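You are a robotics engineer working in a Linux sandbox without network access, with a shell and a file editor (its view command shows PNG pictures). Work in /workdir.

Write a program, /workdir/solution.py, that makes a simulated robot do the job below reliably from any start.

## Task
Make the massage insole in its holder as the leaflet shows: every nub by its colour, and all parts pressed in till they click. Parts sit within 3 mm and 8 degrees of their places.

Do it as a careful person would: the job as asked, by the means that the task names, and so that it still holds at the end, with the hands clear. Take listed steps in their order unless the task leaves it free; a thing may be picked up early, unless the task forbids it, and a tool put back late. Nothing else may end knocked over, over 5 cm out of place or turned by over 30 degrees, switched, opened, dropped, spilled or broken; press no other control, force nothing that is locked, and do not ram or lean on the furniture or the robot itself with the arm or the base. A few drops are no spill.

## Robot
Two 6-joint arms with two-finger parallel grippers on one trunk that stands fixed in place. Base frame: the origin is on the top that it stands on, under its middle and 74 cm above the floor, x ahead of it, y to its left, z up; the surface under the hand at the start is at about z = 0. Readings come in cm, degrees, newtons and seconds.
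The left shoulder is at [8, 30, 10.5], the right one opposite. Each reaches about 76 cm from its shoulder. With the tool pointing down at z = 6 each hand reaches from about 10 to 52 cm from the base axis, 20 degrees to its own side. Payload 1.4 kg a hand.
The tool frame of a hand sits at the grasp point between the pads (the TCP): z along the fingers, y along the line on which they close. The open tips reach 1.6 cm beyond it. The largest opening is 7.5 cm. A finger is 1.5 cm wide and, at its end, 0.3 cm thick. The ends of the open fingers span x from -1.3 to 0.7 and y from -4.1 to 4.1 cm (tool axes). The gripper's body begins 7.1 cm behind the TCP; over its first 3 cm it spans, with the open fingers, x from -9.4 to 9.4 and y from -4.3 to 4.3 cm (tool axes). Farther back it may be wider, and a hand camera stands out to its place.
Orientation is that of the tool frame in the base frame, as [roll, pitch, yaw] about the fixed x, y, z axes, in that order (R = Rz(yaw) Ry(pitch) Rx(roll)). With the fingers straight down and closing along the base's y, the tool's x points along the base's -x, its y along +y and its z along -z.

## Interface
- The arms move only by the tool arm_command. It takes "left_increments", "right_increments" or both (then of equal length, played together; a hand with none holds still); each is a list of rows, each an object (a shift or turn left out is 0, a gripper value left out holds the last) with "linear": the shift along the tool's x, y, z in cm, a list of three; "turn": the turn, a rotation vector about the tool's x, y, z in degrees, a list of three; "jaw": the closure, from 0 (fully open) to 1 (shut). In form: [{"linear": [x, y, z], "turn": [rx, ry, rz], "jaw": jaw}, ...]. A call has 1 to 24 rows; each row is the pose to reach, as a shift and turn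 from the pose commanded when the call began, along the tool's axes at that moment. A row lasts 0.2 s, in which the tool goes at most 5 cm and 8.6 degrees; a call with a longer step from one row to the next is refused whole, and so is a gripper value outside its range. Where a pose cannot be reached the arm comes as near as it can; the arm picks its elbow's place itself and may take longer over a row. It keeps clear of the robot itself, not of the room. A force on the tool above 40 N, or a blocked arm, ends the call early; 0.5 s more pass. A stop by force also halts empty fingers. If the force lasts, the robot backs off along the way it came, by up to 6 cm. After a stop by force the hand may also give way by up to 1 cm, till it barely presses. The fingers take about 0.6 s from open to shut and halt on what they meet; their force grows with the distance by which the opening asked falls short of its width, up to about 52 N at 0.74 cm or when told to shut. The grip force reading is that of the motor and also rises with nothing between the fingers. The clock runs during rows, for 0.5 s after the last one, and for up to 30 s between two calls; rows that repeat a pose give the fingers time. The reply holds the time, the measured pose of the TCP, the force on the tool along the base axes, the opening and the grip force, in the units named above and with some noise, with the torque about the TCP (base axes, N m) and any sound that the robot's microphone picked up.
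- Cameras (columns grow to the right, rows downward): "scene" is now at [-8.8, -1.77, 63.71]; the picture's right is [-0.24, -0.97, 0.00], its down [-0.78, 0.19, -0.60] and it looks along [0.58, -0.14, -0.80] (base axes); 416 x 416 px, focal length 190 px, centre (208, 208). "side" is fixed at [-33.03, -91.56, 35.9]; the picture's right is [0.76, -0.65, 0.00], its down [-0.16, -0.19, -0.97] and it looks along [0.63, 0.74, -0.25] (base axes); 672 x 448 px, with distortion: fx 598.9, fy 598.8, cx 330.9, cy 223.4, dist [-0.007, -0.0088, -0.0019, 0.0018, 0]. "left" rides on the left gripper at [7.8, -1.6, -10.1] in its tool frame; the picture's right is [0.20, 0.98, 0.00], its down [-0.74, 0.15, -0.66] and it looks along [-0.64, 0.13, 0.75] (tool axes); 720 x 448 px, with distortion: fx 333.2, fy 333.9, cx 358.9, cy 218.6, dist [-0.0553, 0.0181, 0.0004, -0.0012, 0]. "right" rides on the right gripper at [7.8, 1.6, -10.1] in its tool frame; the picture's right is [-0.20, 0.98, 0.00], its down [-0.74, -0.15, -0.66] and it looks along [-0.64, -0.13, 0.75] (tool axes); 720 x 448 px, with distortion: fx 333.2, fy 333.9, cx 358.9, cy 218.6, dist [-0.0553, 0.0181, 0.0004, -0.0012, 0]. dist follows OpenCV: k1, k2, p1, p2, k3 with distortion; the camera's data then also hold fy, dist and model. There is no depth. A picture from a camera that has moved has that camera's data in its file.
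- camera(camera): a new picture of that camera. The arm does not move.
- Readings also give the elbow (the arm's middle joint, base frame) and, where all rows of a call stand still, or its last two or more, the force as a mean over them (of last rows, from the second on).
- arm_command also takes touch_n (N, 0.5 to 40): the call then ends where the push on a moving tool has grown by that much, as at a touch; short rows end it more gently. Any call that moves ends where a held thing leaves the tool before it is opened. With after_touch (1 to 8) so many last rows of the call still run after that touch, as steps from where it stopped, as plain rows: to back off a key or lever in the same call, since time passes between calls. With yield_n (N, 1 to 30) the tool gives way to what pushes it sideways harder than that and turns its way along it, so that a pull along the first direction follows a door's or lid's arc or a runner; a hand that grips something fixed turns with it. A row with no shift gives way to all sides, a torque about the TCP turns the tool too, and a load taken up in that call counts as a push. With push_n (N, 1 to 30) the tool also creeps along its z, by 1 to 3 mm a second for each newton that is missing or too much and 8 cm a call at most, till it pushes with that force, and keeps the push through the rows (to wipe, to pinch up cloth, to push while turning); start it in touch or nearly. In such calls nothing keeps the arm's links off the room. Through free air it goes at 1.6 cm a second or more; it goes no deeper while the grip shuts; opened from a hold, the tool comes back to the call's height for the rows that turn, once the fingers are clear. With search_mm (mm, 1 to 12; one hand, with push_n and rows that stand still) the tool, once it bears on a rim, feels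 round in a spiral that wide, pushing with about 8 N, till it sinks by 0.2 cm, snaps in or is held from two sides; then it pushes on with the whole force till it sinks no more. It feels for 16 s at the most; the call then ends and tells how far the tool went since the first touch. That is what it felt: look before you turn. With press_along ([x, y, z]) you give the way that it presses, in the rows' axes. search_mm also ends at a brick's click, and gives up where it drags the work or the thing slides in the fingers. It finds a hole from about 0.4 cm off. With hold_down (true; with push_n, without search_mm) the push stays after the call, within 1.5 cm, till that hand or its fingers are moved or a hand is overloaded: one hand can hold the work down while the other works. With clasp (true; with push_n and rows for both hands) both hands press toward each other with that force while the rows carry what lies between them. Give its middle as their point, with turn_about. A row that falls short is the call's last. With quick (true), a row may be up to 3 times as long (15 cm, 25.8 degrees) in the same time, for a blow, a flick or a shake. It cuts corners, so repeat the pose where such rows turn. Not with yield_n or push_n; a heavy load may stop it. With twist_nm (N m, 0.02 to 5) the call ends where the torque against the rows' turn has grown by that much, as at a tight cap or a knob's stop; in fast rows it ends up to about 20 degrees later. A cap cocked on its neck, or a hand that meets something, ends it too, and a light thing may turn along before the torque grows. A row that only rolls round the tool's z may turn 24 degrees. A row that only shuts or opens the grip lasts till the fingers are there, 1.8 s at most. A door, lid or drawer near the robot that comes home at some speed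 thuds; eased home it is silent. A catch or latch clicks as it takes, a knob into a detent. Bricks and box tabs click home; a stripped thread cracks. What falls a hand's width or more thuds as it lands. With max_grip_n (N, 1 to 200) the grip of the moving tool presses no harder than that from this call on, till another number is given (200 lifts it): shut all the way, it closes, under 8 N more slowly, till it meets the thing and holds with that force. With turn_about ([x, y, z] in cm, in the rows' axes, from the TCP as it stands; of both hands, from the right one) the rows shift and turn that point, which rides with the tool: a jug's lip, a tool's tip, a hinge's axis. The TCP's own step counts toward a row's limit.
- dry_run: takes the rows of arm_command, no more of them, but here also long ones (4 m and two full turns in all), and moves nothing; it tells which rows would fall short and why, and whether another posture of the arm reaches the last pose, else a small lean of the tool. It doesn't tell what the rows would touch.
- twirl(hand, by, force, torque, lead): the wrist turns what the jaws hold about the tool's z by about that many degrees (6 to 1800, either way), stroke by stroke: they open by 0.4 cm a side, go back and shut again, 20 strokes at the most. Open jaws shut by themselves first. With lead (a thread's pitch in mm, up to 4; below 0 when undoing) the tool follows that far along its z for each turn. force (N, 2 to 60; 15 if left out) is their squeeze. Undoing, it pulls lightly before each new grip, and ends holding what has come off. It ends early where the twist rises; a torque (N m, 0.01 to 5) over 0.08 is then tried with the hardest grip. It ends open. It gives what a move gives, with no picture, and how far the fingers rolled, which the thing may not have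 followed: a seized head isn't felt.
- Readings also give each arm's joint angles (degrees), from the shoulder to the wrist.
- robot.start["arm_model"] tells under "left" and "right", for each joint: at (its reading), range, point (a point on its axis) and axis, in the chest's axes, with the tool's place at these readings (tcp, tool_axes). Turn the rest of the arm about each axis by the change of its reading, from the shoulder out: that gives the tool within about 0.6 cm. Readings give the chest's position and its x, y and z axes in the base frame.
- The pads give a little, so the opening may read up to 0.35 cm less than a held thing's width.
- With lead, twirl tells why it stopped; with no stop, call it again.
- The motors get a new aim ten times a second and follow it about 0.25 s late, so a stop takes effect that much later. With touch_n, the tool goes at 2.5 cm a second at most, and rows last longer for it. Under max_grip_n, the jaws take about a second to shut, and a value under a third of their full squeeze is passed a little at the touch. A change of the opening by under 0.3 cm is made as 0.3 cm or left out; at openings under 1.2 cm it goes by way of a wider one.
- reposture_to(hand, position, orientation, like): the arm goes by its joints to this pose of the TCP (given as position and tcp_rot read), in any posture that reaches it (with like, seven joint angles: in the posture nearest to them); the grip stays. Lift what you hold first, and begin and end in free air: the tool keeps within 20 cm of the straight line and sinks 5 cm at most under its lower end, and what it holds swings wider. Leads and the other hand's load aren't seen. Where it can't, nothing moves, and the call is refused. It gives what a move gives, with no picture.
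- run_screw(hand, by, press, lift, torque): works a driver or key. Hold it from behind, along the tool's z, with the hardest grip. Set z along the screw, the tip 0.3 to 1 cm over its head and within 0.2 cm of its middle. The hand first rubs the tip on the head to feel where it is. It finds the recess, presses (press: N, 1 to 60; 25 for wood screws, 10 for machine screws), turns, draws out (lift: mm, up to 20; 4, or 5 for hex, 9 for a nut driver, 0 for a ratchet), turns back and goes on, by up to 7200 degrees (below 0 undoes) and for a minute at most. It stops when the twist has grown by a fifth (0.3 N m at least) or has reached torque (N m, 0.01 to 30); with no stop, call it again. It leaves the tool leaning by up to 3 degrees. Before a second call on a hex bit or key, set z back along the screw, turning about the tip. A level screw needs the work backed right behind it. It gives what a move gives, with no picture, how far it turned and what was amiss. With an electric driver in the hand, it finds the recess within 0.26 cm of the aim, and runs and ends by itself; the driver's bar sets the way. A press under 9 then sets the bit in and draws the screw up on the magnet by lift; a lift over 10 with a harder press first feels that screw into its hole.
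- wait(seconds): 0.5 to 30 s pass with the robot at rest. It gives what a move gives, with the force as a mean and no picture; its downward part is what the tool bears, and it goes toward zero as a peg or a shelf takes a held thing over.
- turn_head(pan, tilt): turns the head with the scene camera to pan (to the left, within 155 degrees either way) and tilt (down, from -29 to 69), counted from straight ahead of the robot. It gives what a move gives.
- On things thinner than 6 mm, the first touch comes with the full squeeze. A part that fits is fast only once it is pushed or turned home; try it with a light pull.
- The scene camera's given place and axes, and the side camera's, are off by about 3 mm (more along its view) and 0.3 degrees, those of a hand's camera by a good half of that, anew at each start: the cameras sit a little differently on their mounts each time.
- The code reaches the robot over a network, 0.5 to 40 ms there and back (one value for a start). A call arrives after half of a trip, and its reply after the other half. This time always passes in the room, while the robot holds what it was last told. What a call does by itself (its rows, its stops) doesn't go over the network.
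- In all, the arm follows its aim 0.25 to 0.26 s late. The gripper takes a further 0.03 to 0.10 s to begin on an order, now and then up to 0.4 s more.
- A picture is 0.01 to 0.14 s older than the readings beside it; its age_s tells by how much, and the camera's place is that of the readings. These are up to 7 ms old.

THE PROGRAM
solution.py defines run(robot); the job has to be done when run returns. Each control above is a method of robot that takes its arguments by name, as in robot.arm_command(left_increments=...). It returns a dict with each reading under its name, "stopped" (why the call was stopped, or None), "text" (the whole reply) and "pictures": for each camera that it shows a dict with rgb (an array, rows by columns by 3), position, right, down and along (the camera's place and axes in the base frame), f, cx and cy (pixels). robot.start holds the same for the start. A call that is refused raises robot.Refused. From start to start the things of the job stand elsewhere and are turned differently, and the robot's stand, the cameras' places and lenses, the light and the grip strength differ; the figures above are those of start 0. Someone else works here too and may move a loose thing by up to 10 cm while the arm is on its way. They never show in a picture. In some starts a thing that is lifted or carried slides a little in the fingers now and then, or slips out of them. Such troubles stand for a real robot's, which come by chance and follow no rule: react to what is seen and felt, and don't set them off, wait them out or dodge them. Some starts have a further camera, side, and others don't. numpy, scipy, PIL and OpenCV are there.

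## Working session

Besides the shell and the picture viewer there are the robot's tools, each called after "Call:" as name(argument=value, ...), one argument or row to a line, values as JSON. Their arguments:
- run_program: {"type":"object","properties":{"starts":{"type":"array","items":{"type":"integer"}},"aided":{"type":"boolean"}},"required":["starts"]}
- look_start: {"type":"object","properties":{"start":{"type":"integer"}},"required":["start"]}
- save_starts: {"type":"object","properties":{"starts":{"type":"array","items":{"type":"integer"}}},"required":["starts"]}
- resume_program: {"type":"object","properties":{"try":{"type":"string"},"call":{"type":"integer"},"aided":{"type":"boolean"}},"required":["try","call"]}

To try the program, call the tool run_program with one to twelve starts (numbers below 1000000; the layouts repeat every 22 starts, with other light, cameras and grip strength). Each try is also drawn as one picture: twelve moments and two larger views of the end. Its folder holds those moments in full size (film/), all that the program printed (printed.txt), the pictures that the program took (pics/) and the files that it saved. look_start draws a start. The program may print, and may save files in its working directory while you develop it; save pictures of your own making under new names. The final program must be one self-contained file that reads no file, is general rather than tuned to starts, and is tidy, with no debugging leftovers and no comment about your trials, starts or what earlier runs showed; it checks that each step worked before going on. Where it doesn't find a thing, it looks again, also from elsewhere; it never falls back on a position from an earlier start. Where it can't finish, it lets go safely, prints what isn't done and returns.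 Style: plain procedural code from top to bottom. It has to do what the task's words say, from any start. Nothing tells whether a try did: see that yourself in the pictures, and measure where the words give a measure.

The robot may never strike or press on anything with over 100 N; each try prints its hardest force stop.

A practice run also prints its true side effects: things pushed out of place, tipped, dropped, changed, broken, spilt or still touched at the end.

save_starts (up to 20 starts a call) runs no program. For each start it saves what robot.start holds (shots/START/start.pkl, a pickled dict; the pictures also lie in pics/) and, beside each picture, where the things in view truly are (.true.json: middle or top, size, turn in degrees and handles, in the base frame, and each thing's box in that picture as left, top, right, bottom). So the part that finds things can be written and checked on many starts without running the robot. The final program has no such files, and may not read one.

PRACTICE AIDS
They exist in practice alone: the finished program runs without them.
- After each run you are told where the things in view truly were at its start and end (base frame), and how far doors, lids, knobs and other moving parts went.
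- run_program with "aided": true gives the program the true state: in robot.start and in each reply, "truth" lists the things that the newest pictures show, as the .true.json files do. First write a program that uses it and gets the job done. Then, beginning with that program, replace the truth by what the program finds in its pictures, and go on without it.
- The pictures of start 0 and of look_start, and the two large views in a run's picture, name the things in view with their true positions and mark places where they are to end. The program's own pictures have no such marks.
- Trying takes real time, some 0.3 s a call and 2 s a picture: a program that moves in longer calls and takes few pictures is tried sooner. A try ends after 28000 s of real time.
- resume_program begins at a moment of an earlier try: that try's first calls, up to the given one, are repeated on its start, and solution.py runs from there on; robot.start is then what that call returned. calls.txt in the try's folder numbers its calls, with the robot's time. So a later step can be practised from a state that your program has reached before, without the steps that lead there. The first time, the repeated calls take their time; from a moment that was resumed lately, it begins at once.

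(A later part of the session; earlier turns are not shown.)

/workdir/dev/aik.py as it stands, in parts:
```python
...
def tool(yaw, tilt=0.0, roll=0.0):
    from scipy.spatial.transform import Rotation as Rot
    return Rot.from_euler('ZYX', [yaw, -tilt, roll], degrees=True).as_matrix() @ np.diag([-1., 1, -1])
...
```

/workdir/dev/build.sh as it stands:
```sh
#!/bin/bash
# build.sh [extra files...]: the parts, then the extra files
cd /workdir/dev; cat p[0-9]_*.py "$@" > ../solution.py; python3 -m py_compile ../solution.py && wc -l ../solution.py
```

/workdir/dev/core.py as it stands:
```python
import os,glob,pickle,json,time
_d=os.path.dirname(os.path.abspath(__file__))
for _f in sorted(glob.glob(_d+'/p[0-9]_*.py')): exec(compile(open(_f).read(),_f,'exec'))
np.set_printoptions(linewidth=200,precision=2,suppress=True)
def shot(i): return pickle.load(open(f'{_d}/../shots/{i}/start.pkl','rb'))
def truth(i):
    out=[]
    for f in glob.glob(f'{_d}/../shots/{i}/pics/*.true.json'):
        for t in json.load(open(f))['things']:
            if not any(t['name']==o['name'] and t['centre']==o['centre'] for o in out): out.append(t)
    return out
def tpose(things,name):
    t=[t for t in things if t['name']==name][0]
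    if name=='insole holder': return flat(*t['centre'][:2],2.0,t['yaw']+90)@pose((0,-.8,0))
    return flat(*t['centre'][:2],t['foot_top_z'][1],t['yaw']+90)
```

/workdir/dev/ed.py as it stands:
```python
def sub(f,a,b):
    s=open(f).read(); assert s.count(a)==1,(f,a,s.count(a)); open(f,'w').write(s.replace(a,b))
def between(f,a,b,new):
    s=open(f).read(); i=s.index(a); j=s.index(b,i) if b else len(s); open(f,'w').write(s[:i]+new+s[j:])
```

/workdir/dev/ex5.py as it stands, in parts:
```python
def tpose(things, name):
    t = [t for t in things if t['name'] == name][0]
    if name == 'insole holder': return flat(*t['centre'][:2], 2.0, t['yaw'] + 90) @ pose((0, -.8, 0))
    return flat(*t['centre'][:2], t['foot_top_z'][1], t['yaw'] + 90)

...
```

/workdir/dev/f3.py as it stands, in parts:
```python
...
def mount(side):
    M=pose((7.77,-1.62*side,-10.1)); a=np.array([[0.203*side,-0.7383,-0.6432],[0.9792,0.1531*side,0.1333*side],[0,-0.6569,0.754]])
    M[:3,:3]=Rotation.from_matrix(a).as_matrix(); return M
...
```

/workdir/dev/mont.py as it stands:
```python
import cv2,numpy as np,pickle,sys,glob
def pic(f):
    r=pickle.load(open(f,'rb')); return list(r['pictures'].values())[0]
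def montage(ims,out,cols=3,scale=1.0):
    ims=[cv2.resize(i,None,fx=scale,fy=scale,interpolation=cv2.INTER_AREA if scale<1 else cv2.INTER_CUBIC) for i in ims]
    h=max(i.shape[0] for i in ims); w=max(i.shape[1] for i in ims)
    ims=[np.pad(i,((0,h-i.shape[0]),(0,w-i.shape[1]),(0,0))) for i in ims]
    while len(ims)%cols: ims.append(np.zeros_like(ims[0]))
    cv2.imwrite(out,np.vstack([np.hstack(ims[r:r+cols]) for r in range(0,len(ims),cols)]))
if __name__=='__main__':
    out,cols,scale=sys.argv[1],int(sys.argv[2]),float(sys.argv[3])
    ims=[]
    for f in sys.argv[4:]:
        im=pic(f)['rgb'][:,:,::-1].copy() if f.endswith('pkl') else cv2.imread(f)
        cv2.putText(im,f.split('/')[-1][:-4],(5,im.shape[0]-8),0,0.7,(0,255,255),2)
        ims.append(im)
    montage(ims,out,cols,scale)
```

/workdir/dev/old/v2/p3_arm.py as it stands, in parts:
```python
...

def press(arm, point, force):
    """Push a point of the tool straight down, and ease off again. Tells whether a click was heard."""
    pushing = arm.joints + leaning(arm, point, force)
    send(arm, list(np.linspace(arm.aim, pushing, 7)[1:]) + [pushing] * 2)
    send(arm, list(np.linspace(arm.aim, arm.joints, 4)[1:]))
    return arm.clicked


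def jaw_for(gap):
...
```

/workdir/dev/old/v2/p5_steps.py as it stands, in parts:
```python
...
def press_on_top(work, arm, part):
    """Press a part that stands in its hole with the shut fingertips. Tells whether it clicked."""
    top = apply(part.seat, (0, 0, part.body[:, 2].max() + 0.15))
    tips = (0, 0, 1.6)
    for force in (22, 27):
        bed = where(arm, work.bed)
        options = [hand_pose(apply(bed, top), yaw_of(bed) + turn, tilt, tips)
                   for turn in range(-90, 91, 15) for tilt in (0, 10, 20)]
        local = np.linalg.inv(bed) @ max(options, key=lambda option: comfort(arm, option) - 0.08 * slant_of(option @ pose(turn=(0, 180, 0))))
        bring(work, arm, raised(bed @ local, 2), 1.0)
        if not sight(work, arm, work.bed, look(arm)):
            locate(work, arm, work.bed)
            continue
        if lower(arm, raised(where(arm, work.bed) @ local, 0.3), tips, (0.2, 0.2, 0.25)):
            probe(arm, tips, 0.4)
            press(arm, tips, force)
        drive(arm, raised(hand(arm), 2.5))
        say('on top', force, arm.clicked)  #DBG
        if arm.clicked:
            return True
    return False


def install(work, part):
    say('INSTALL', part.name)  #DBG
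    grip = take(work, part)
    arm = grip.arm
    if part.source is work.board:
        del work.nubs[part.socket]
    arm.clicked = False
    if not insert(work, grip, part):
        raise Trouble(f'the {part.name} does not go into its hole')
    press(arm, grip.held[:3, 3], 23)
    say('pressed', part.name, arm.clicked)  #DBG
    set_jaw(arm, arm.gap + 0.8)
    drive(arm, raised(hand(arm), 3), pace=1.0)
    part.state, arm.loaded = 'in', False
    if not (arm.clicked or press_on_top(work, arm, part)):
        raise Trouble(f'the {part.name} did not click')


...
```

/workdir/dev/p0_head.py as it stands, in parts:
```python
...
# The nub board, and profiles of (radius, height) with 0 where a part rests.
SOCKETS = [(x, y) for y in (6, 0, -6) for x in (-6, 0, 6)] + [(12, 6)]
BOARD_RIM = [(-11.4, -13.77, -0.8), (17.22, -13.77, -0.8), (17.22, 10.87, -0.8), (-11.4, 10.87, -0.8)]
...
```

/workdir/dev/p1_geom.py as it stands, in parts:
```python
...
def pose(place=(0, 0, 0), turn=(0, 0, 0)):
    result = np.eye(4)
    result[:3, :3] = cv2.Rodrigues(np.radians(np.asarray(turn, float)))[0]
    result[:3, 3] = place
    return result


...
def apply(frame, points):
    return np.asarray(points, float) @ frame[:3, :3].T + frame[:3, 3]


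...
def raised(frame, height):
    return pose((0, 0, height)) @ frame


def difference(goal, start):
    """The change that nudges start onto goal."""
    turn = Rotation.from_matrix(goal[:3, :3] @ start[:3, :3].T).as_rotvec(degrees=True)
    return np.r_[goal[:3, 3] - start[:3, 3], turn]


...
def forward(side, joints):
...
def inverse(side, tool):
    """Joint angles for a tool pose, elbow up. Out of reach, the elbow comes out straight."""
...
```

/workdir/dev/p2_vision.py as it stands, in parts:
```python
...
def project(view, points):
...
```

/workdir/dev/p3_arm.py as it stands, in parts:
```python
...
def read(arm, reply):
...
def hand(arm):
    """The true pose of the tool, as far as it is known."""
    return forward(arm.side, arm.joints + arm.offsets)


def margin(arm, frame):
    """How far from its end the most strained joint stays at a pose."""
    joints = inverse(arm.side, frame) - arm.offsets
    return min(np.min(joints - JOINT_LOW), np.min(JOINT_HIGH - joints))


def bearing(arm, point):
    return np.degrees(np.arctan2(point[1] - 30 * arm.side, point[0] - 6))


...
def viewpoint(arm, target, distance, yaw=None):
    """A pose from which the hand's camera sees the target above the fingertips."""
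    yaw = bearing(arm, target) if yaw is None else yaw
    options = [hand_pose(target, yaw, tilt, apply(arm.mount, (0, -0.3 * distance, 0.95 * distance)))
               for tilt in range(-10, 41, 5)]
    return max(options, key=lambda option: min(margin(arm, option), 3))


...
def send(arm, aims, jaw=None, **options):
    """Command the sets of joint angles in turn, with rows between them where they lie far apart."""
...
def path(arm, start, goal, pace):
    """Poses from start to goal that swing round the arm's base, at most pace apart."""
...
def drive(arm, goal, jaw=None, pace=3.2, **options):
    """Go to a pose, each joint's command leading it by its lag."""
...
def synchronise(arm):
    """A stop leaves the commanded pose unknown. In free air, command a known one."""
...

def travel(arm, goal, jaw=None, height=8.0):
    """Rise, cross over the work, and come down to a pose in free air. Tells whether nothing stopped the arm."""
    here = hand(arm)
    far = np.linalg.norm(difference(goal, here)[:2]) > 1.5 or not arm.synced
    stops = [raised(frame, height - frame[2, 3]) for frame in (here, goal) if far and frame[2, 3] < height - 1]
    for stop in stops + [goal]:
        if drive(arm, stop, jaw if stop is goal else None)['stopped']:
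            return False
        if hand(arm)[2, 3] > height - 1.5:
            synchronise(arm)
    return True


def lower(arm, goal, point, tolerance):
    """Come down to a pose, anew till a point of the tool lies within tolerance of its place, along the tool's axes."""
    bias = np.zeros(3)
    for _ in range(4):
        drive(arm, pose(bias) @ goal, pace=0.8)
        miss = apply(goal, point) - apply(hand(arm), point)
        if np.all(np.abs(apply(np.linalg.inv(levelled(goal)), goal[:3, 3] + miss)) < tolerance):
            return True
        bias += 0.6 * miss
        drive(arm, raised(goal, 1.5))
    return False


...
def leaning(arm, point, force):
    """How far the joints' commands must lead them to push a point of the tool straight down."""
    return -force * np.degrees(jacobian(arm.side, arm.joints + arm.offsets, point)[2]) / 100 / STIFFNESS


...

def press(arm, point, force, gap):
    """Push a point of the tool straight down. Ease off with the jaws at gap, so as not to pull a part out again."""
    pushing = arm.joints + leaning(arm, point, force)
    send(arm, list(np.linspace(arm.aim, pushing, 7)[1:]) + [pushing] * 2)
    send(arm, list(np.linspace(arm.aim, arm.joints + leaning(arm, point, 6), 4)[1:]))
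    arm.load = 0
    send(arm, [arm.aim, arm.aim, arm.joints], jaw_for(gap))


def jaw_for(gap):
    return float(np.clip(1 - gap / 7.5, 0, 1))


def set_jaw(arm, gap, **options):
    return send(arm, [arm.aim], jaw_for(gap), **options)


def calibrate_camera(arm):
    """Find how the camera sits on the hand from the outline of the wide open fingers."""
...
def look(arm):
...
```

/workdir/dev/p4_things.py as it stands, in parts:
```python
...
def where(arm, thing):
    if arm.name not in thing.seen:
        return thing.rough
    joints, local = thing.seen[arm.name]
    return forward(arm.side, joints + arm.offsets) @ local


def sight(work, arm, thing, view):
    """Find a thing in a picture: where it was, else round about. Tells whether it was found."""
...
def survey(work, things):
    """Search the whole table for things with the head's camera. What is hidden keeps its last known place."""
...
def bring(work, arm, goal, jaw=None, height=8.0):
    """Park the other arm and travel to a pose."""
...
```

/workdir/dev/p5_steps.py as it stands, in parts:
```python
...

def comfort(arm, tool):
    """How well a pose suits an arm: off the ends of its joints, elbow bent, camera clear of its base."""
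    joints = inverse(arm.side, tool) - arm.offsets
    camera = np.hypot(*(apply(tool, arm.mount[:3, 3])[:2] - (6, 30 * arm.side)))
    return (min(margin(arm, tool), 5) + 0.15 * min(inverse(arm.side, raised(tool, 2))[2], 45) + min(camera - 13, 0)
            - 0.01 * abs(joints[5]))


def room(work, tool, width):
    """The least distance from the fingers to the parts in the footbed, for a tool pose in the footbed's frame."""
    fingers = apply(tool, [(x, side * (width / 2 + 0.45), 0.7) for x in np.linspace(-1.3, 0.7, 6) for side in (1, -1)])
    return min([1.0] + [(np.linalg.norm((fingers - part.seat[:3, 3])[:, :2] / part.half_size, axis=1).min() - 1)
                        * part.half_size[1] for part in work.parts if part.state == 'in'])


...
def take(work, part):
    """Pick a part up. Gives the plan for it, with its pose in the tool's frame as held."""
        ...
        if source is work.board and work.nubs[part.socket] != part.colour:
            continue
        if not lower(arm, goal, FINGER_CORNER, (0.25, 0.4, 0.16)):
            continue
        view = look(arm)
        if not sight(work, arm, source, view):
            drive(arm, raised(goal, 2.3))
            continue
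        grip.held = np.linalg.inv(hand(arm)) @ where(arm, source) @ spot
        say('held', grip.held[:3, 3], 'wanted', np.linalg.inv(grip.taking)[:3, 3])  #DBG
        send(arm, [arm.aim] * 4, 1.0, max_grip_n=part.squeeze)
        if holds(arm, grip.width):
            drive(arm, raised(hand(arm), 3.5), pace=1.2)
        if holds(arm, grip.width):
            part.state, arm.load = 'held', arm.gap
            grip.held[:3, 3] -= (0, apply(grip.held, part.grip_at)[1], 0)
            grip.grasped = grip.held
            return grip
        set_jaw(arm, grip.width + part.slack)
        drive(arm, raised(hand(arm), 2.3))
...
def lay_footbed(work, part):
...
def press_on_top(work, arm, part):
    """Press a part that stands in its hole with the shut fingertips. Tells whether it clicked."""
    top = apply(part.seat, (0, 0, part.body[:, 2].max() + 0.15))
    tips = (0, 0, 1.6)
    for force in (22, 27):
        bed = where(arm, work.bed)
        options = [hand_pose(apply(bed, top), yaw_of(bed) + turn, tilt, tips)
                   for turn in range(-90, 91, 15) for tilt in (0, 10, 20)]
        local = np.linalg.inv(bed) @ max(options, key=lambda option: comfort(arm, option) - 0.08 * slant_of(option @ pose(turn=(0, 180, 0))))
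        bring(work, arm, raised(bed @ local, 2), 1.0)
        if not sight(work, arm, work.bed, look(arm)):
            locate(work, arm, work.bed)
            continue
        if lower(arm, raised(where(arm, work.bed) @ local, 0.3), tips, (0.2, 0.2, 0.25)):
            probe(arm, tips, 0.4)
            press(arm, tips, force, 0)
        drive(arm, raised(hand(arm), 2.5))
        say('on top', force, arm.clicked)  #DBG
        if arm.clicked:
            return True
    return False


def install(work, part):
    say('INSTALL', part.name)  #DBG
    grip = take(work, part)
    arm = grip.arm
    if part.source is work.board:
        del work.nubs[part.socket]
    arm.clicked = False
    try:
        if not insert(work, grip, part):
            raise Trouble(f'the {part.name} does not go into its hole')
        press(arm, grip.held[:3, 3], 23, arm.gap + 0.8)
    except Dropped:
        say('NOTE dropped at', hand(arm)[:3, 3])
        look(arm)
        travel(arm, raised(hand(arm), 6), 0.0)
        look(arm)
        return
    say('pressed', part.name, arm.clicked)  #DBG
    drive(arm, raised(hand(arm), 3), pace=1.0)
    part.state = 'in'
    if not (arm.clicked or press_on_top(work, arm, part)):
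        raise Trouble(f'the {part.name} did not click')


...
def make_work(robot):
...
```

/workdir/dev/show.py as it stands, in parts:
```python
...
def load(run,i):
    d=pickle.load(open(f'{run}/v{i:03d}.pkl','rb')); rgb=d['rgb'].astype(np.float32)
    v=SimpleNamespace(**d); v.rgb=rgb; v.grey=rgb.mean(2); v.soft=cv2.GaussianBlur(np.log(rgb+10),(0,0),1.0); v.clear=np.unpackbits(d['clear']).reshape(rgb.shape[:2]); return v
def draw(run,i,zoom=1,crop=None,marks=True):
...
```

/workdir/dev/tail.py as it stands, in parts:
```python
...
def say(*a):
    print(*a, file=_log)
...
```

```bash
cd /workdir/runs; for s in 16 19 21 20 29; do grep -B2 "lost in hand" 018_start$s/log.txt | grep "fit" | cut -c1-170 | sed "s/^/$s /"; done
```

```text
16   fit 28 black n 5 share 0.24 at [0.12 0.   1.9 ] yaw -149.6 slant 170.9 moved [-0.08  0.   -0.04 -0.    0.02 -0.  ] sd [0.03 0.03 0.04 0.3  0.3  0.3 ]
16   fit 32 black n 10 share 0.53 at [ 0.22 -0.02  1.98] yaw -164.2 slant 159.3 moved [ 0.01 -0.02  0.02 -0.02  0.02  0.01] sd [0.03 0.02 0.04 0.3  0.3  0.3 ]
19   fit 27 orange n 12 share 0.27 at [ 0.25 -0.    1.95] yaw 89.6 slant 150.1 moved [-0.09 -0.   -0.05 -0.02  0.05  0.15] sd [0.05 0.05 0.09 0.39 0.4  0.75]
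19   fit 35 black n 0 share 0.00 at [0.11 0.   1.75] yaw 150.2 slant 179.7 moved [-0.  0.  0.  0. -0. -0.] sd [0.04 0.03 0.05 0.3  0.3  0.3 ]
19   fit 36 black n 6 share 0.32 at [0.14 0.01 1.76] yaw 150.2 slant 179.7 moved [ 0.02  0.01  0.02  0.01 -0.   -0.  ] sd [0.03 0.02 0.04 0.3  0.3  0.3 ]
19   fit 37 black n 8 share 0.42 at [ 0.11 -0.    1.74] yaw 150.2 slant 179.7 moved [-0.01 -0.   -0.    0.   -0.   -0.  ] sd [0.03 0.02 0.04 0.3  0.3  0.3 ]
19   fit 38 black n 9 share 0.45 at [0.14 0.01 1.76] yaw 150.2 slant 179.7 moved [ 0.02  0.01  0.02  0.   -0.01 -0.  ] sd [0.03 0.02 0.04 0.3  0.3  0.3 ]
19   fit 39 black n 8 share 0.40 at [ 0.14 -0.    1.76] yaw 150.2 slant 179.7 moved [ 0.02 -0.    0.01 -0.   -0.    0.  ] sd [0.03 0.02 0.04 0.3  0.3  0.3 ]
19   fit 40 black n 7 share 0.39 at [ 0.08 -0.    1.73] yaw 150.2 slant 179.7 moved [-0.03 -0.   -0.02 -0.    0.01  0.  ] sd [0.03 0.02 0.04 0.3  0.3  0.3 ]
19   fit 64 yellow n 2 share 0.10 at [0.11 0.   1.8 ] yaw 150.1 slant 179.7 moved [-0.01  0.   -0.01  0.    0.   -0.  ] sd [0.04 0.03 0.04 0.3  0.3  0.3 ]
19   fit 65 yellow n 1 share 0.05 at [0.12 0.   1.81] yaw 150.1 slant 179.7 moved [ 0.01  0.    0.01  0.   -0.    0.  ] sd [0.04 0.03 0.05 0.3  0.3  0.3 ]
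19   fit 66 yellow n 0 share 0.00 at [ 0.13 -0.    1.81] yaw 150.1 slant 179.7 moved [ 0.01 -0.    0.01 -0.   -0.    0.  ] sd [0.05 0.03 0.05 0.3  0.3  0.3 ]
19   fit 67 yellow n 4 share 0.18 at [0.16 0.   1.83] yaw 150.1 slant 179.7 moved [ 0.04  0.    0.03  0.   -0.01  0.  ] sd [0.03 0.03 0.04 0.3  0.3  0.3 ]
21   fit 73 yellow n 0 share 0.00 at [ 0.12 -0.    1.88] yaw 165.0 slant 179.4 moved [-0. -0. -0. -0.  0. -0.] sd [0.05 0.03 0.05 0.3  0.3  0.3 ]
21   fit 74 yellow n 0 share 0.00 at [0.12 0.   1.88] yaw 165.0 slant 179.4 moved [0. 0. 0. 0. 0. 0.] sd [0.05 0.03 0.05 0.3  0.3  0.3 ]
20   fit 29 orange n 25 share 0.58 at [ 0.14 -0.01  1.82] yaw 91.2 slant 150.2 moved [-0.26 -0.01 -0.16 -0.14 -0.04  1.16] sd [0.04 0.02 0.05 0.38 0.36 0.41]
20   fit 42 black n 6 share 0.38 at [-0.03 -0.    1.7 ] yaw 135.0 slant 179.7 moved [-0.01 -0.   -0.01 -0.    0.01 -0.  ] sd [0.03 0.03 0.04 0.3  0.3  0.3 ]
29   fit 22 orange n 11 share 0.24 at [ 0.23 -0.03  2.08] yaw 90.9 slant 150.2 moved [-0.09 -0.03 -0.04 -0.12  0.05  1.02] sd [0.05 0.05 0.09 0.39 0.4  0.68]
```

```bash
cd /workdir/dev; cat > s2.py <<'E'
from show import *
ims=[]
for a in sys.argv[3:]:
    r,i=a.split(':'); run=sorted(glob.glob(f'/workdir/runs/{r}'))[-1]
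    v=load(run,int(i.rstrip('n'))); c=project(v,apply(v.hand,(0,0,1.5))).astype(int)
    w=int(sys.argv[2]); z=1400/int(sys.argv[1])/(2*w)
    im=draw(run,int(i.rstrip('n')),z,(c[0]-w,max(c[1]-int(w*.8),0),c[0]+w,max(c[1]-int(w*.8),0)+int(w*1.6)),False)
    f=f'{run}/v{int(i.rstrip("n")):03d}.fits'
    if not i.endswith('n') and os.path.exists(f):
        px=pickle.load(open(f,'rb'))
        for p in px: cv2.circle(im,tuple((((p-(c[0]-w,max(c[1]-int(w*.8),0))+.5)*z-.5)*16).astype(int).tolist()),20,(0,0,255),-1,cv2.LINE_AA,4)
    ims.append(im)
montage(ims,'/workdir/tmp/a.png',int(sys.argv[1]))
E
python3 s2.py 4 45 018_start16:28 018_start16:32 018_start19:35 018_start19:37 018_start19:64 018_start19:66 018_start21:73 018_start20:42 018_start19:32 018_start19:48 018_start19:60 018_start21:70
```

```text
(no output)
```

View /workdir/tmp/a.png

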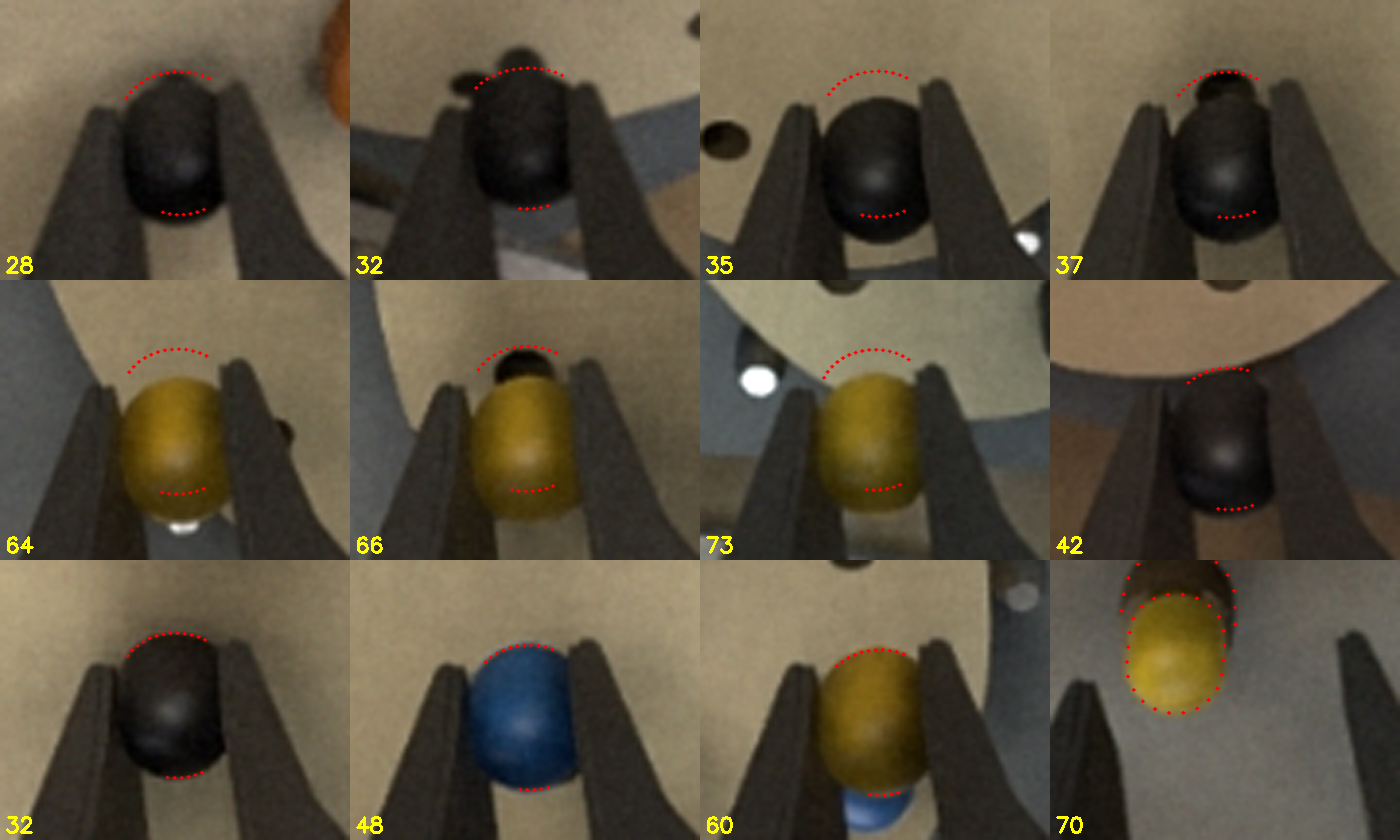

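```bash
cd /workdir/runs; p(){ n=$(grep -n "^LOOK $2 " 018_start$1/log.txt | cut -d: -f1); sed -n "$((n-13)),$((n+2))p" 018_start$1/log.txt | cut -c1-170; echo; }; p 19 35; p 19 64; p 21 73
```

```text
LOOK 33 right
  fit 33 any n 235 share 0.92 at [ 26.31 -42.22   1.8 ] yaw 7.1 slant 0.5 moved [-0.32 -0.14 -0.02 -0.2  -0.28  0.27] sd [0.   0.   0.01 0.05 0.05 0.02]
  learn right [ 0.    0.09  0.16  1.21  0.38 -0.43] left over z -0.00 slant 0.36
  send t=231.2 right 4 None  at [ 32.25 -41.47   3.58] slack [-0.27  0.58  0.32 -0.2   0.42 -0.02] F [0.8, 0.1, 2.1] gap 2.57 0.0  
LOOK 34 right
  fit 34 any n 204 share 0.94 at [ 26.17 -42.23   1.83] yaw 7.0 slant 0.3 moved [-0.08 -0.04  0.03 -0.04  0.19 -0.2 ] sd [0.   0.   0.01 0.04 0.05 0.02]
  learn right [ 0.    0.1   0.17  1.23  0.3  -0.46] left over z 0.02 slant 0.22
held [ 0.11 -0.07  1.75] wanted [0.1  0.   1.82]
  send t=233.3 right 4 1.0 {'max_grip_n': 35} at [ 32.18 -41.43   3.34] slack [-0.28  0.26  0.13  0.01  0.31 -0.13] F [-1.0, 0.2, 0.2] gap 1.29 30.7  
  send t=234.6 right 4 None  at [ 32.08 -41.45   6.73] slack [-0.25 -0.61 -0.73  0.45  0.21 -0.  ] F [2.6, -0.1, -0.3] gap 1.13 28.7  
  send t=235.5 right 1 None  at [ 32.05 -41.35   7.83] slack [-0.37 -0.64 -0.83  0.57  0.21 -0.22] F [1.8, -0.3, -1.5] gap 1.13 28.8  
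  send t=237.8 right 9 None  at [ 39.47 -20.21   8.  ] slack [ 0.11  0.28 -0.32  0.12 -0.15 -0.32] F [-2.8, -1.9, -0.3] gap 1.09 36.0  
  send t=238.6 right 1 None  at [ 39.29 -20.51   6.61] slack [-0.21  0.37  0.47 -0.08  0.42  0.06] F [-2.5, -0.1, 0.2] gap 1.09 35.7  
LOOK 35 right
  fit 35 black n 0 share 0.00 at [0.11 0.   1.75] yaw 150.2 slant 179.7 moved [-0.  0.  0.  0. -0. -0.] sd [0.04 0.03 0.05 0.3  0.3  0.3 ]
NOTE lost in hand

LOOK 62 right
  fit 62 any n 211 share 0.91 at [ 25.85 -41.53   1.84] yaw 7.7 slant 0.1 moved [ 0.2  -0.43 -0.04  0.26  0.02 -0.03] sd [0.   0.   0.01 0.05 0.05 0.02]
  learn right [ 0.01 -0.77  1.19  1.15  0.04 -1.04] left over z 0.03 slant 0.04
  send t=447.0 right 4 None  at [ 25.9  -41.62   3.65] slack [-0.24  0.27  0.79 -0.68 -0.64 -0.42] F [0.9, 0.4, 2.0] gap 2.61 0.2  
LOOK 63 right
  fit 63 any n 202 share 0.91 at [ 25.75 -41.66   1.85] yaw 7.5 slant 0.1 moved [-0.1  -0.13  0.03  0.05  0.04 -0.19] sd [0.   0.   0.   0.04 0.04 0.02]
  learn right [ 0.01 -0.76  1.21  1.1   0.04 -1.03] left over z 0.04 slant 0.07
held [ 0.12 -0.09  1.8 ] wanted [0.1  0.   1.82]
  send t=449.3 right 4 1.0 {'max_grip_n': 35} at [ 25.81 -41.63   3.37] slack [-0.16  0.14  0.26 -0.12 -0.64 -0.14] F [0.1, 1.4, 0.5] gap 1.29 30.1  
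  send t=451.5 right 4 None  at [ 25.76 -41.54   6.91] slack [-0.18 -0.45 -0.56  0.21 -0.27 -0.06] F [-3.4, 0.9, -2.0] gap 1.13 28.6  
  send t=452.3 right 1 None  at [ 25.71 -41.55   7.87] slack [-0.04 -0.62 -0.79  0.61 -0.19 -0.02] F [-1.4, 1.5, -1.7] gap 1.13 35.4  
  send t=454.9 right 10 None  at [ 38.35 -23.53   7.97] slack [ 0.17  0.79 -1.15  0.48  0.12 -0.51] F [-3.8, -1.3, -2.6] gap 1.09 35.8  
  send t=455.6 right 1 None  at [ 38.67 -23.77   6.85] slack [-0.14  0.67  0.48 -0.29  0.49 -0.36] F [1.8, -0.3, 2.1] gap 1.09 36.7  
LOOK 64 right
  fit 64 yellow n 2 share 0.10 at [0.11 0.   1.8 ] yaw 150.1 slant 179.7 moved [-0.01  0.   -0.01  0.    0.   -0.  ] sd [0.04 0.03 0.04 0.3  0.3  0.3 ]
NOTE lost in hand

LOOK 71 right
  fit 71 any n 111 share 0.92 at [ 26.06 -42.01   1.79] yaw 10.6 slant 0.4 moved [-0.06 -0.05  0.02 -0.01  0.03  0.11] sd [0.   0.01 0.02 0.06 0.11 0.04]
  learn right [-0.01 -0.51  0.76  0.81  0.15 -5.93] left over z -0.01 slant 0.32
  send t=477.4 right 5 None  at [ 36.86 -33.95   3.7 ] slack [-0.36  0.88  0.18 -0.01 -0.6  -0.47] F [-0.3, 0.6, 2.2] gap 2.62 0.1  
LOOK 72 right
  fit 72 any n 111 share 0.89 at [ 26.06 -42.04   1.79] yaw 10.6 slant 0.3 moved [-0.01  0.   -0.   -0.05  0.09 -0.04] sd [0.   0.01 0.02 0.06 0.1  0.04]
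  learn right [-0.01 -0.51  0.75  0.78  0.21 -5.98] left over z -0.00 slant 0.20
held [ 0.12 -0.    1.88] wanted [0.1  0.   1.82]
  send t=480.0 right 4 1.0 {'max_grip_n': 35} at [ 36.76 -33.94   3.42] slack [-0.16  0.33  0.16 -0.12 -0.06 -0.07] F [-2.0, 0.3, -0.3] gap 1.1 29.0  
  send t=481.4 right 4 None  at [ 36.67 -33.92   6.84] slack [-0.2  -0.76 -0.49  0.16 -0.13 -0.12] F [1.2, 0.0, -1.3] gap 1.1 28.7  
  send t=482.1 right 1 None  at [ 36.63 -33.91   8.05] slack [-0.21 -0.43 -0.55  0.28 -0.13 -0.12] F [1.7, 0.9, -0.1] gap 1.1 27.9  
  send t=484.1 right 7 None  at [ 41.07 -18.86   8.14] slack [ 0.09  0.76 -0.7  -0.07  0.53 -0.52] F [-7.0, -3.5, -1.9] gap 1.1 34.3  
  send t=484.9 right 1 None  at [ 40.96 -19.16   6.96] slack [-0.23  0.68  0.19 -0.13  0.22 -0.47] F [0.7, 1.0, 1.4] gap 1.1 34.3  
LOOK 73 right
  fit 73 yellow n 0 share 0.00 at [ 0.12 -0.    1.88] yaw 165.0 slant 179.4 moved [-0. -0. -0. -0.  0. -0.] sd [0.05 0.03 0.05 0.3  0.3  0.3 ]
NOTE lost in hand
```

```bash
cd /workdir/dev; python3 - <<'E'
from ed import *
between('p3_arm.py','def press(arm','def jaw_for','''def press(arm, point, force):
    """Push a point of the tool straight down, and ease off again."""
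    pushing = arm.joints + leaning(arm, point, force)
    send(arm, list(np.linspace(arm.aim, pushing, 7)[1:]) + [pushing] * 2)
    send(arm, list(np.linspace(arm.aim, arm.joints, 4)[1:]))


''')
between('p3_arm.py','def travel(','def lower(','''def travel(arm, goal, jaw=None, height=8.0):
    """Rise, cross over the work, and come down to a pose in free air. Tells whether the arm got there."""
    here = hand(arm)
    far = np.linalg.norm(difference(goal, here)[:2]) > 1.5 or not arm.synced
    stops = [raised(frame, height - frame[2, 3]) for frame in (here, goal) if far and frame[2, 3] < height - 1]
    for stop in stops + [goal]:
        for _ in range(3):
            if drive(arm, stop, jaw if stop is goal else None)['stopped']:
                return False
            if np.abs(arm.aim - arm.joints).max() > 3:
                arm.aim, arm.synced = arm.joints, False
            if np.linalg.norm(difference(stop, hand(arm))[:3]) < 1.5:
                break
        else:
            return False
        if hand(arm)[2, 3] > height - 1.5:
            synchronise(arm)
    return True


''')
sub('p5_steps.py',"press(arm, tips, force, 0)","press(arm, tips, force)")
sub('p5_steps.py',"""        press(arm, grip.held[:3, 3], 23, arm.gap + 0.8)
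""","""        press(arm, grip.held[:3, 3], 23)
        arm.load = 0
        set_jaw(arm, arm.gap + 0.8)
""")
sub('p5_steps.py',"""        grip.held = np.linalg.inv(hand(arm)) @ where(arm, source) @ spot
        say('held', grip.held[:3, 3], 'wanted', np.linalg.inv(grip.taking)[:3, 3])  #DBG
        send(arm, [arm.aim] * 4, 1.0, max_grip_n=part.squeeze)
""","""        send(arm, [0.3 * arm.aim + 0.7 * arm.joints] * 4, 1.0, max_grip_n=part.squeeze)
        grip.held = np.linalg.inv(hand(arm)) @ where(arm, source) @ spot
        say('held', grip.held[:3, 3], 'wanted', np.linalg.inv(grip.taking)[:3, 3])  #DBG
""")
between('p5_steps.py','def comfort(','def room(','''def comfort(arm, tool):
    """How well a pose suits an arm: off the ends of its joints, elbow bent, clear of both arms' bases."""
    joints = inverse(arm.side, tool) - arm.offsets
    camera = np.hypot(*(apply(tool, arm.mount[:3, 3])[:2] - (6, 30 * arm.side)))
    other = np.hypot(*(tool[:2, 3] - (6, -30 * arm.side)))
    return (min(margin(arm, tool), 5) + 0.15 * min(inverse(arm.side, raised(tool, 2))[2], 45) + min(camera - 13, 0)
            + min(other - 23, 0) - 0.01 * abs(joints[5]))


''')
sub('p0_head.py','for y in (6, 0, -6)','for y in (-6, 0, 6)')
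E
cat > ex9.py <<'E'


def run(robot):
    rng = np.random.default_rng(int(abs(robot.start['left_position'][0]) * 100))
    work = make_work(robot)
    for arm in work.arms:
        synchronise(arm)
        calibrate_camera(arm)
    survey(work, [work.holder, work.bed, work.board])
    for pad in work.pads:
        pad.rough = work.bed.rough
    survey(work, work.pads)
    lay_footbed(work, work.parts[0])
    order = [2, 3, 1, 4, 7, 10, 5, 8, 11]
    records = []
    for k in order:
        part = work.parts[k]
        try:
            grip = take(work, part)
            arm = grip.arm
            if part.source is work.board:
                del work.nubs[part.socket]
            goal = where(arm, work.bed) @ grip.seat @ np.linalg.inv(grip.held)
            arm.load = 0
            mode = rng.choice(['hover', 'transit', 'low'], p=[.4, .4, .2])
            if mode == 'transit':
                drive(arm, raised(hand(arm), 8 - hand(arm)[2, 3]))
                frames = path(arm, hand(arm), raised(goal, 8 - goal[2, 3]), 3.2)
                cut = int(rng.integers(1, len(frames) - 1))
                back, rows = np.linalg.inv(forward(arm.side, arm.aim)), []
                for i, f in enumerate(frames[:24]):
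                    arm.aim = inverse(arm.side, f) - arm.offsets
                    step = difference(back @ forward(arm.side, arm.aim), np.eye(4))
                    rows.append({'linear': step[:3].tolist(), 'turn': step[3:].tolist()} | ({'jaw': jaw_for(arm.gap + .45)} if i >= cut else {}))
                read(arm, robot.arm_command(**{arm.name + '_increments': rows}))
                at = frames[max(cut - 1, 0)][:3, 3]
            else:
                bring(work, arm, pose((*rng.normal(0, .2, 2), 2.3 if mode == 'hover' else 1.3)) @ goal)
                at = hand(arm)[:3, 3]
                set_jaw(arm, arm.gap + .45)
            robot.wait(seconds=1.5)
            views = []
            for distance, turn in ((27, 0), (19, 40), (19, -40)):
                target = np.r_[at[:2], 2]
                bring(work, arm, viewpoint(arm, target, distance, bearing(arm, target) + turn), 0.0, 11)
                v = look(arm)
                for thing in (work.bed, work.board):
                    if arm.name in thing.seen and np.linalg.norm(thing.rough[:2, 3] - at[:2]) < 14: sight(work, arm, thing, v)
                truth = robot.camera(camera=arm.name)['truth']
                views.append((v.index, truth))
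                mine = [t for t in truth if t['name'].startswith(part.name.split()[0]) and np.hypot(*(np.array(t['centre'][:2]) - at[:2])) < 25]
            say('DROP', part.name, mode, at, [(t['centre'], t['tilt'], t['yaw']) for t in mine])
            records.append(dict(name=part.name, mode=mode, at=at, views=views, bed=where(arm, work.bed), board=where(arm, work.board), holder=work.holder.rough, nubs=dict(work.nubs)))
            _pickle.dump(records, open('drops.pkl', 'wb'))
        except Exception:
            import traceback; say(traceback.format_exc())
E
./build.sh tail.py ex9.py
```

```text
1142 ../solution.py
```

Call:
run_program(
  starts=[0,3,7,9],
  aided=true,
)

```text
start 0: the program ran to its end; ended at 332 s after 269 calls; force stops 0; side effects: none; picture: runs/020_start0/film.png
truly, at the start (base frame, cm): insole holder middle [31.5, -19.1, 1.5], turned -87.0 degrees; moulded footbed middle [30.6, 7.5, 2.1], turned -93.0 degrees; heel cushion middle [24.3, 20.7, 1.9], turned -93.0 degrees; arch support middle [36.3, 20.0, 2.1], turned -93.0 degrees; black massage nub middle [26.2, -33.5, 2.1], turned -89.0 degrees; yellow massage nub middle [38.2, -33.4, 2.1], turned -89.0 degrees; blue massage nub middle [20.2, -33.6, 2.1], turned -89.0 degrees; black massage nub middle [32.3, -39.4, 2.1], turned -89.0 degrees; yellow massage nub middle [26.3, -39.5, 2.1], turned -89.0 degrees; yellow massage nub middle [20.3, -39.6, 2.1], turned -89.0 degrees; blue massage nub middle [32.3, -45.4, 2.1], turned -89.0 degrees; blue massage nub middle [26.3, -45.5, 2.1], turned -89.0 degrees; black massage nub middle [20.3, -45.6, 2.1], turned -89.0 degrees; black massage nub middle [32.2, -33.4, 2.1], turned -89.0 degrees; footbed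 board middle [30.9, 13.3, 0.9], turned -93.0 degrees; work t-shirt middle [30.2, 48.2, 4.8], its own corners (two of the hem, then the upper outer ends) [[31.1, 38.8, 0.8], [28.3, 49.2, 0.6], [43.1, 40.1, 1.6], [24.3, 41.3, 0.5]], the middle of its top edge [33.5, 59.2, 0.8], 12% lying open
truly, at the end (base frame, cm): insole holder middle [31.5, -19.1, 1.5], turned -87.0 degrees; moulded footbed middle [31.6, -19.9, 2.4], turned -86.0 degrees; heel cushion middle [21.7, -19.7, 3.6], turned -88.0 degrees; arch support middle [38.3, 0.5, 1.9], turned -92.0 degrees; black massage nub middle [40.3, -18.8, 3.4], turned -61.0 degrees; yellow massage nub middle [38.2, -33.4, 2.1], turned -89.0 degrees; blue massage nub middle [20.2, -33.6, 2.1], turned -89.0 degrees; black massage nub middle [32.7, -20.6, 3.4], turned -50.0 degrees; yellow massage nub middle [38.5, -21.5, 3.4], turned -145.0 degrees; yellow massage nub middle [36.1, -17.2, 3.8], turned 19.0 degrees; blue massage nub middle [37.4, -37.1, 1.9], turned -73.0 degrees; blue massage nub middle [36.4, -19.7, 3.2], turned -42.0 degrees; black massage nub middle [24.3, -40.2, 1.9], turned -71.0 degrees; black massage nub middle [32.2, -33.4, 2.1], turned -89.0 degrees; massage insole leaflet middle [58.8, -12.3, 13.3], turned -91.0 degrees; footbed board middle [30.9, 13.3, 0.9], turned -93.0 degrees

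start 3: the program ran to its end; ended at 304 s after 248 calls; force stops 0; side effects: none; picture: runs/020_start3/film.png
truly, at the start (base frame, cm): insole holder middle [30.6, 5.7, 1.5], turned -91.0 degrees; moulded footbed middle [31.9, 25.9, 2.1], turned -92.0 degrees; heel cushion middle [25.3, 38.9, 1.9], turned -92.0 degrees; arch support middle [37.3, 38.5, 2.1], turned -92.0 degrees; black massage nub middle [27.7, -13.5, 2.1], turned -91.0 degrees; yellow massage nub middle [39.7, -13.7, 2.1], turned -91.0 degrees; blue massage nub middle [21.7, -13.4, 2.1], turned -91.0 degrees; black massage nub middle [33.5, -19.6, 2.1], turned -91.0 degrees; yellow massage nub middle [27.5, -19.5, 2.1], turned -91.0 degrees; yellow massage nub middle [21.5, -19.4, 2.1], turned -91.0 degrees; blue massage nub middle [33.4, -25.6, 2.1], turned -91.0 degrees; blue massage nub middle [27.4, -25.5, 2.1], turned -91.0 degrees; black massage nub middle [21.4, -25.4, 2.1], turned -91.0 degrees; black massage nub middle [33.7, -13.6, 2.1], turned -91.0 degrees; footbed board middle [32.1, 31.7, 0.9], turned -92.0 degrees; nub board middle [30.5, -21.1, 0.9], turned -91.0 degrees
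truly, at the end (base frame, cm): insole holder middle [30.6, 5.7, 1.5], turned -91.0 degrees; moulded footbed middle [30.7, 4.9, 2.4], turned -90.0 degrees; heel cushion middle [29.6, 22.3, 1.7], turned -86.0 degrees; arch support middle [27.8, 4.6, 3.8], turned -90.0 degrees; black massage nub middle [38.0, 5.5, 3.8], turned -92.0 degrees; yellow massage nub middle [39.6, -13.8, 2.1], turned -91.0 degrees; blue massage nub middle [21.6, -13.5, 2.1], turned -93.0 degrees; black massage nub middle [38.6, -11.3, 1.5], turned -33.0 degrees; yellow massage nub middle [30.8, -17.1, 1.8], turned 36.0 degrees; yellow massage nub middle [34.9, 7.0, 3.8], turned -163.0 degrees; blue massage nub middle [40.8, -3.1, 0.6], turned 1.0 degrees; blue massage nub middle [35.0, -2.8, 0.6], turned -42.0 degrees; black massage nub middle [24.3, 5.6, 3.2], turned -14.0 degrees; black massage nub middle [33.6, -13.6, 2.1], turned -92.0 degrees; nub board middle [30.5, -21.1, 0.9], turned -91.0 degrees; footbed board middle [32.0, 31.7, 0.9], turned -92.0 degrees

start 7: the program ran to its end; ended at 329 s after 271 calls; force stops 0; side effects: none; picture: runs/020_start7/film.png
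truly, at the start (base frame, cm): insole holder middle [32.8, -18.7, 1.5], turned -87.0 degrees; moulded footbed middle [29.9, 6.7, 2.1], turned -94.0 degrees; heel cushion middle [23.8, 20.0, 1.9], turned -94.0 degrees; arch support middle [35.8, 19.2, 2.1], turned -94.0 degrees; black massage nub middle [25.0, -35.8, 2.1], turned -84.0 degrees; yellow massage nub middle [36.9, -34.6, 2.1], turned -84.0 degrees; blue massage nub middle [19.0, -36.4, 2.1], turned -84.0 degrees; black massage nub middle [31.6, -41.2, 2.1], turned -84.0 degrees; yellow massage nub middle [25.6, -41.8, 2.1], turned -84.0 degrees; yellow massage nub middle [19.6, -42.4, 2.1], turned -84.0 degrees; blue massage nub middle [32.2, -47.1, 2.1], turned -84.0 degrees; blue massage nub middle [26.2, -47.7, 2.1], turned -84.0 degrees; black massage nub middle [20.2, -48.3, 2.1], turned -84.0 degrees; black massage nub middle [31.0, -35.2, 2.1], turned -84.0 degrees; nub board middle [28.7, -42.9, 0.9], turned -84.0 degrees; work t-shirt middle [30.2, 48.2, 4.8], its own corners (two of the hem, then the upper outer ends) [[31.1, 38.8, 0.8], [28.3, 49.2, 0.6], [43.1, 40.1, 1.6], [24.3, 41.3, 0.5]], the middle of its top edge [33.5, 59.2, 0.8], 12% lying open
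truly, at the end (base frame, cm): insole holder middle [32.8, -18.7, 1.5], turned -87.0 degrees; moulded footbed middle [32.8, -19.6, 2.4], turned -87.0 degrees; heel cushion middle [22.9, -18.6, 3.6], turned -92.0 degrees; arch support middle [30.6, -19.3, 3.8], turned -89.0 degrees; black massage nub middle [41.6, -18.9, 3.4], turned -89.0 degrees; yellow massage nub middle [36.9, -34.6, 2.1], turned -84.0 degrees; blue massage nub middle [19.0, -36.4, 2.1], turned -84.0 degrees; black massage nub middle [35.0, -18.8, 3.4], turned -16.0 degrees; yellow massage nub middle [40.0, -21.2, 3.4], turned 19.0 degrees; yellow massage nub middle [39.0, -28.5, 0.6], turned -66.0 degrees; blue massage nub middle [48.2, -33.5, 0.6], turned 161.0 degrees; blue massage nub middle [38.1, -20.4, 3.4], turned 27.0 degrees; black massage nub middle [26.4, -19.2, 3.2], turned 3.0 degrees; black massage nub middle [30.9, -35.2, 2.1], turned -84.0 degrees; massage insole leaflet middle [58.7, -14.0, 13.3], turned -90.0 degrees; work t-shirt middle [30.2, 48.2, 4.8], its own corners (two of the hem, then the upper outer ends) [[31.1, 38.8, 0.8], [28.3, 49.2, 0.6], [43.1, 40.1, 1.6], [24.3, 41.3, 0.5]], the middle of its top edge [33.5, 59.2, 0.8], 12% lying open

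start 9: the program ran to its end; ended at 290 s after 239 calls; force stops 0; side effects: none; picture: runs/020_start9/film.png
truly, at the start (base frame, cm): insole holder middle [31.8, 7.9, 1.5], turned -89.0 degrees; moulded footbed middle [30.8, 24.1, 2.1], turned -94.0 degrees; heel cushion middle [24.6, 37.3, 1.9], turned -94.0 degrees; arch support middle [36.6, 36.5, 2.1], turned -94.0 degrees; black massage nub middle [27.4, -13.2, 2.1], turned -88.0 degrees; yellow massage nub middle [39.4, -12.8, 2.1], turned -88.0 degrees; blue massage nub middle [21.4, -13.4, 2.1], turned -88.0 degrees; black massage nub middle [33.6, -19.0, 2.1], turned -88.0 degrees; yellow massage nub middle [27.6, -19.2, 2.1], turned -88.0 degrees; yellow massage nub middle [21.6, -19.4, 2.1], turned -88.0 degrees; blue massage nub middle [33.8, -25.0, 2.1], turned -88.0 degrees; blue massage nub middle [27.8, -25.2, 2.1], turned -88.0 degrees; black massage nub middle [21.8, -25.4, 2.1], turned -88.0 degrees; black massage nub middle [33.4, -13.0, 2.1], turned -88.0 degrees; footbed board middle [31.1, 29.9, 0.9], turned -94.0 degrees; nub board middle [30.7, -20.6, 0.9], turned -88.0 degrees
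truly, at the end (base frame, cm): insole holder middle [31.8, 7.9, 1.5], turned -89.0 degrees; moulded footbed middle [31.9, 7.0, 2.4], turned -89.0 degrees; heel cushion middle [22.0, 7.9, 3.5], turned -96.0 degrees; arch support middle [37.3, 32.0, 1.9], turned 78.0 degrees; black massage nub middle [34.1, 4.1, 3.8], turned -76.0 degrees; yellow massage nub middle [39.4, -12.9, 2.1], turned -88.0 degrees; blue massage nub middle [21.4, -13.4, 2.1], turned -88.0 degrees; black massage nub middle [25.5, 7.7, 3.2], turned -42.0 degrees; yellow massage nub middle [39.2, 5.2, 3.4], turned 9.0 degrees; yellow massage nub middle [28.0, -17.0, 1.5], turned 19.0 degrees; blue massage nub middle [39.0, 11.1, 3.4], turned 26.0 degrees; blue massage nub middle [36.0, 7.6, 3.4], turned -128.0 degrees; black massage nub middle [39.4, 8.0, 3.4], turned 32.0 degrees; black massage nub middle [33.4, -13.0, 2.1], turned -88.0 degrees; footbed board middle [31.1, 29.8, 0.9], turned -94.0 degrees; massage insole leaflet middle [59.5, 6.3, 13.3], turned -91.0 degrees
```

```bash
cd /workdir/dev; grep -h Traceback -A12 ../runs/020*/log.txt | grep -E "Error|Trouble|Dropped"; cat > d1.py <<'E'
from show import *
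ims=[]
for run in sorted(glob.glob('/workdir/runs/020*')):
    R=pickle.load(open(run+'/drops.pkl','rb')); known=[]
    for r in R:
        allt=[t for _,T in r['views'] for t in T if t['name'].startswith(r['name'].split()[0]) and 'board' not in t['name']]
        new=[t for t in allt if not (abs(t['centre'][2]-2.1)<.05 and t['tilt']<3 and 'nub' in t['name']) and not any(k['name']==t['name'] and np.linalg.norm(np.subtract(k['centre'],t['centre']))<.6 for k in known)]
        if not new: print(run[-6:],r['name'],r['mode'],r['at'],'none'); continue
        t=min(new,key=lambda t:np.linalg.norm(t['centre'][:2]-r['at'][:2])); known.append(t); r['true']=t
        print(run[-6:],r['name'],r['mode'],r['at'],'->',t['centre'],'tilt',t['tilt'],'yaw',t['yaw'],t['size'],t['foot_top_z'],'d %.1f'%np.linalg.norm(t['centre'][:2]-r['at'][:2]))
        i=r['views'][1][0]; v=load(run,i); b=[u for u in r['views'][1][1] if u['centre']==t['centre']]
        if b:
            b=b[0]['box']; c=np.clip([(b[0]+b[2])//2,(b[1]+b[3])//2],(50,40),(670,408)); ims.append(draw(run,i,2,(c[0]-50,c[1]-40,c[0]+50,c[1]+40),False))
    pickle.dump(R,open(run+'/drops2.pkl','wb'))
montage(ims,'/workdir/tmp/a.png',7)
E
python3 d1.py
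```

```text
start0 heel cushion hover [ 21.59 -20.01   6.9 ] -> [21.7, -19.7, 3.6] tilt 20 yaw -88.0 [4.0, 4.0, 1.6] [2.1, 5.1] d 0.3Traceback (most recent call last):
  File "/workdir/dev/d1.py", line 13, in <module>
    b=b[0]['box']; c=np.clip([(b[0]+b[2])//2,(b[1]+b[3])//2],(50,40),(670,408)); ims.append(draw(run,i,2,(c[0]-50,c[1]-40,c[0]+50,c[1]+40),False))
      ~~~~^^^^^^^
KeyError: 'box'
```

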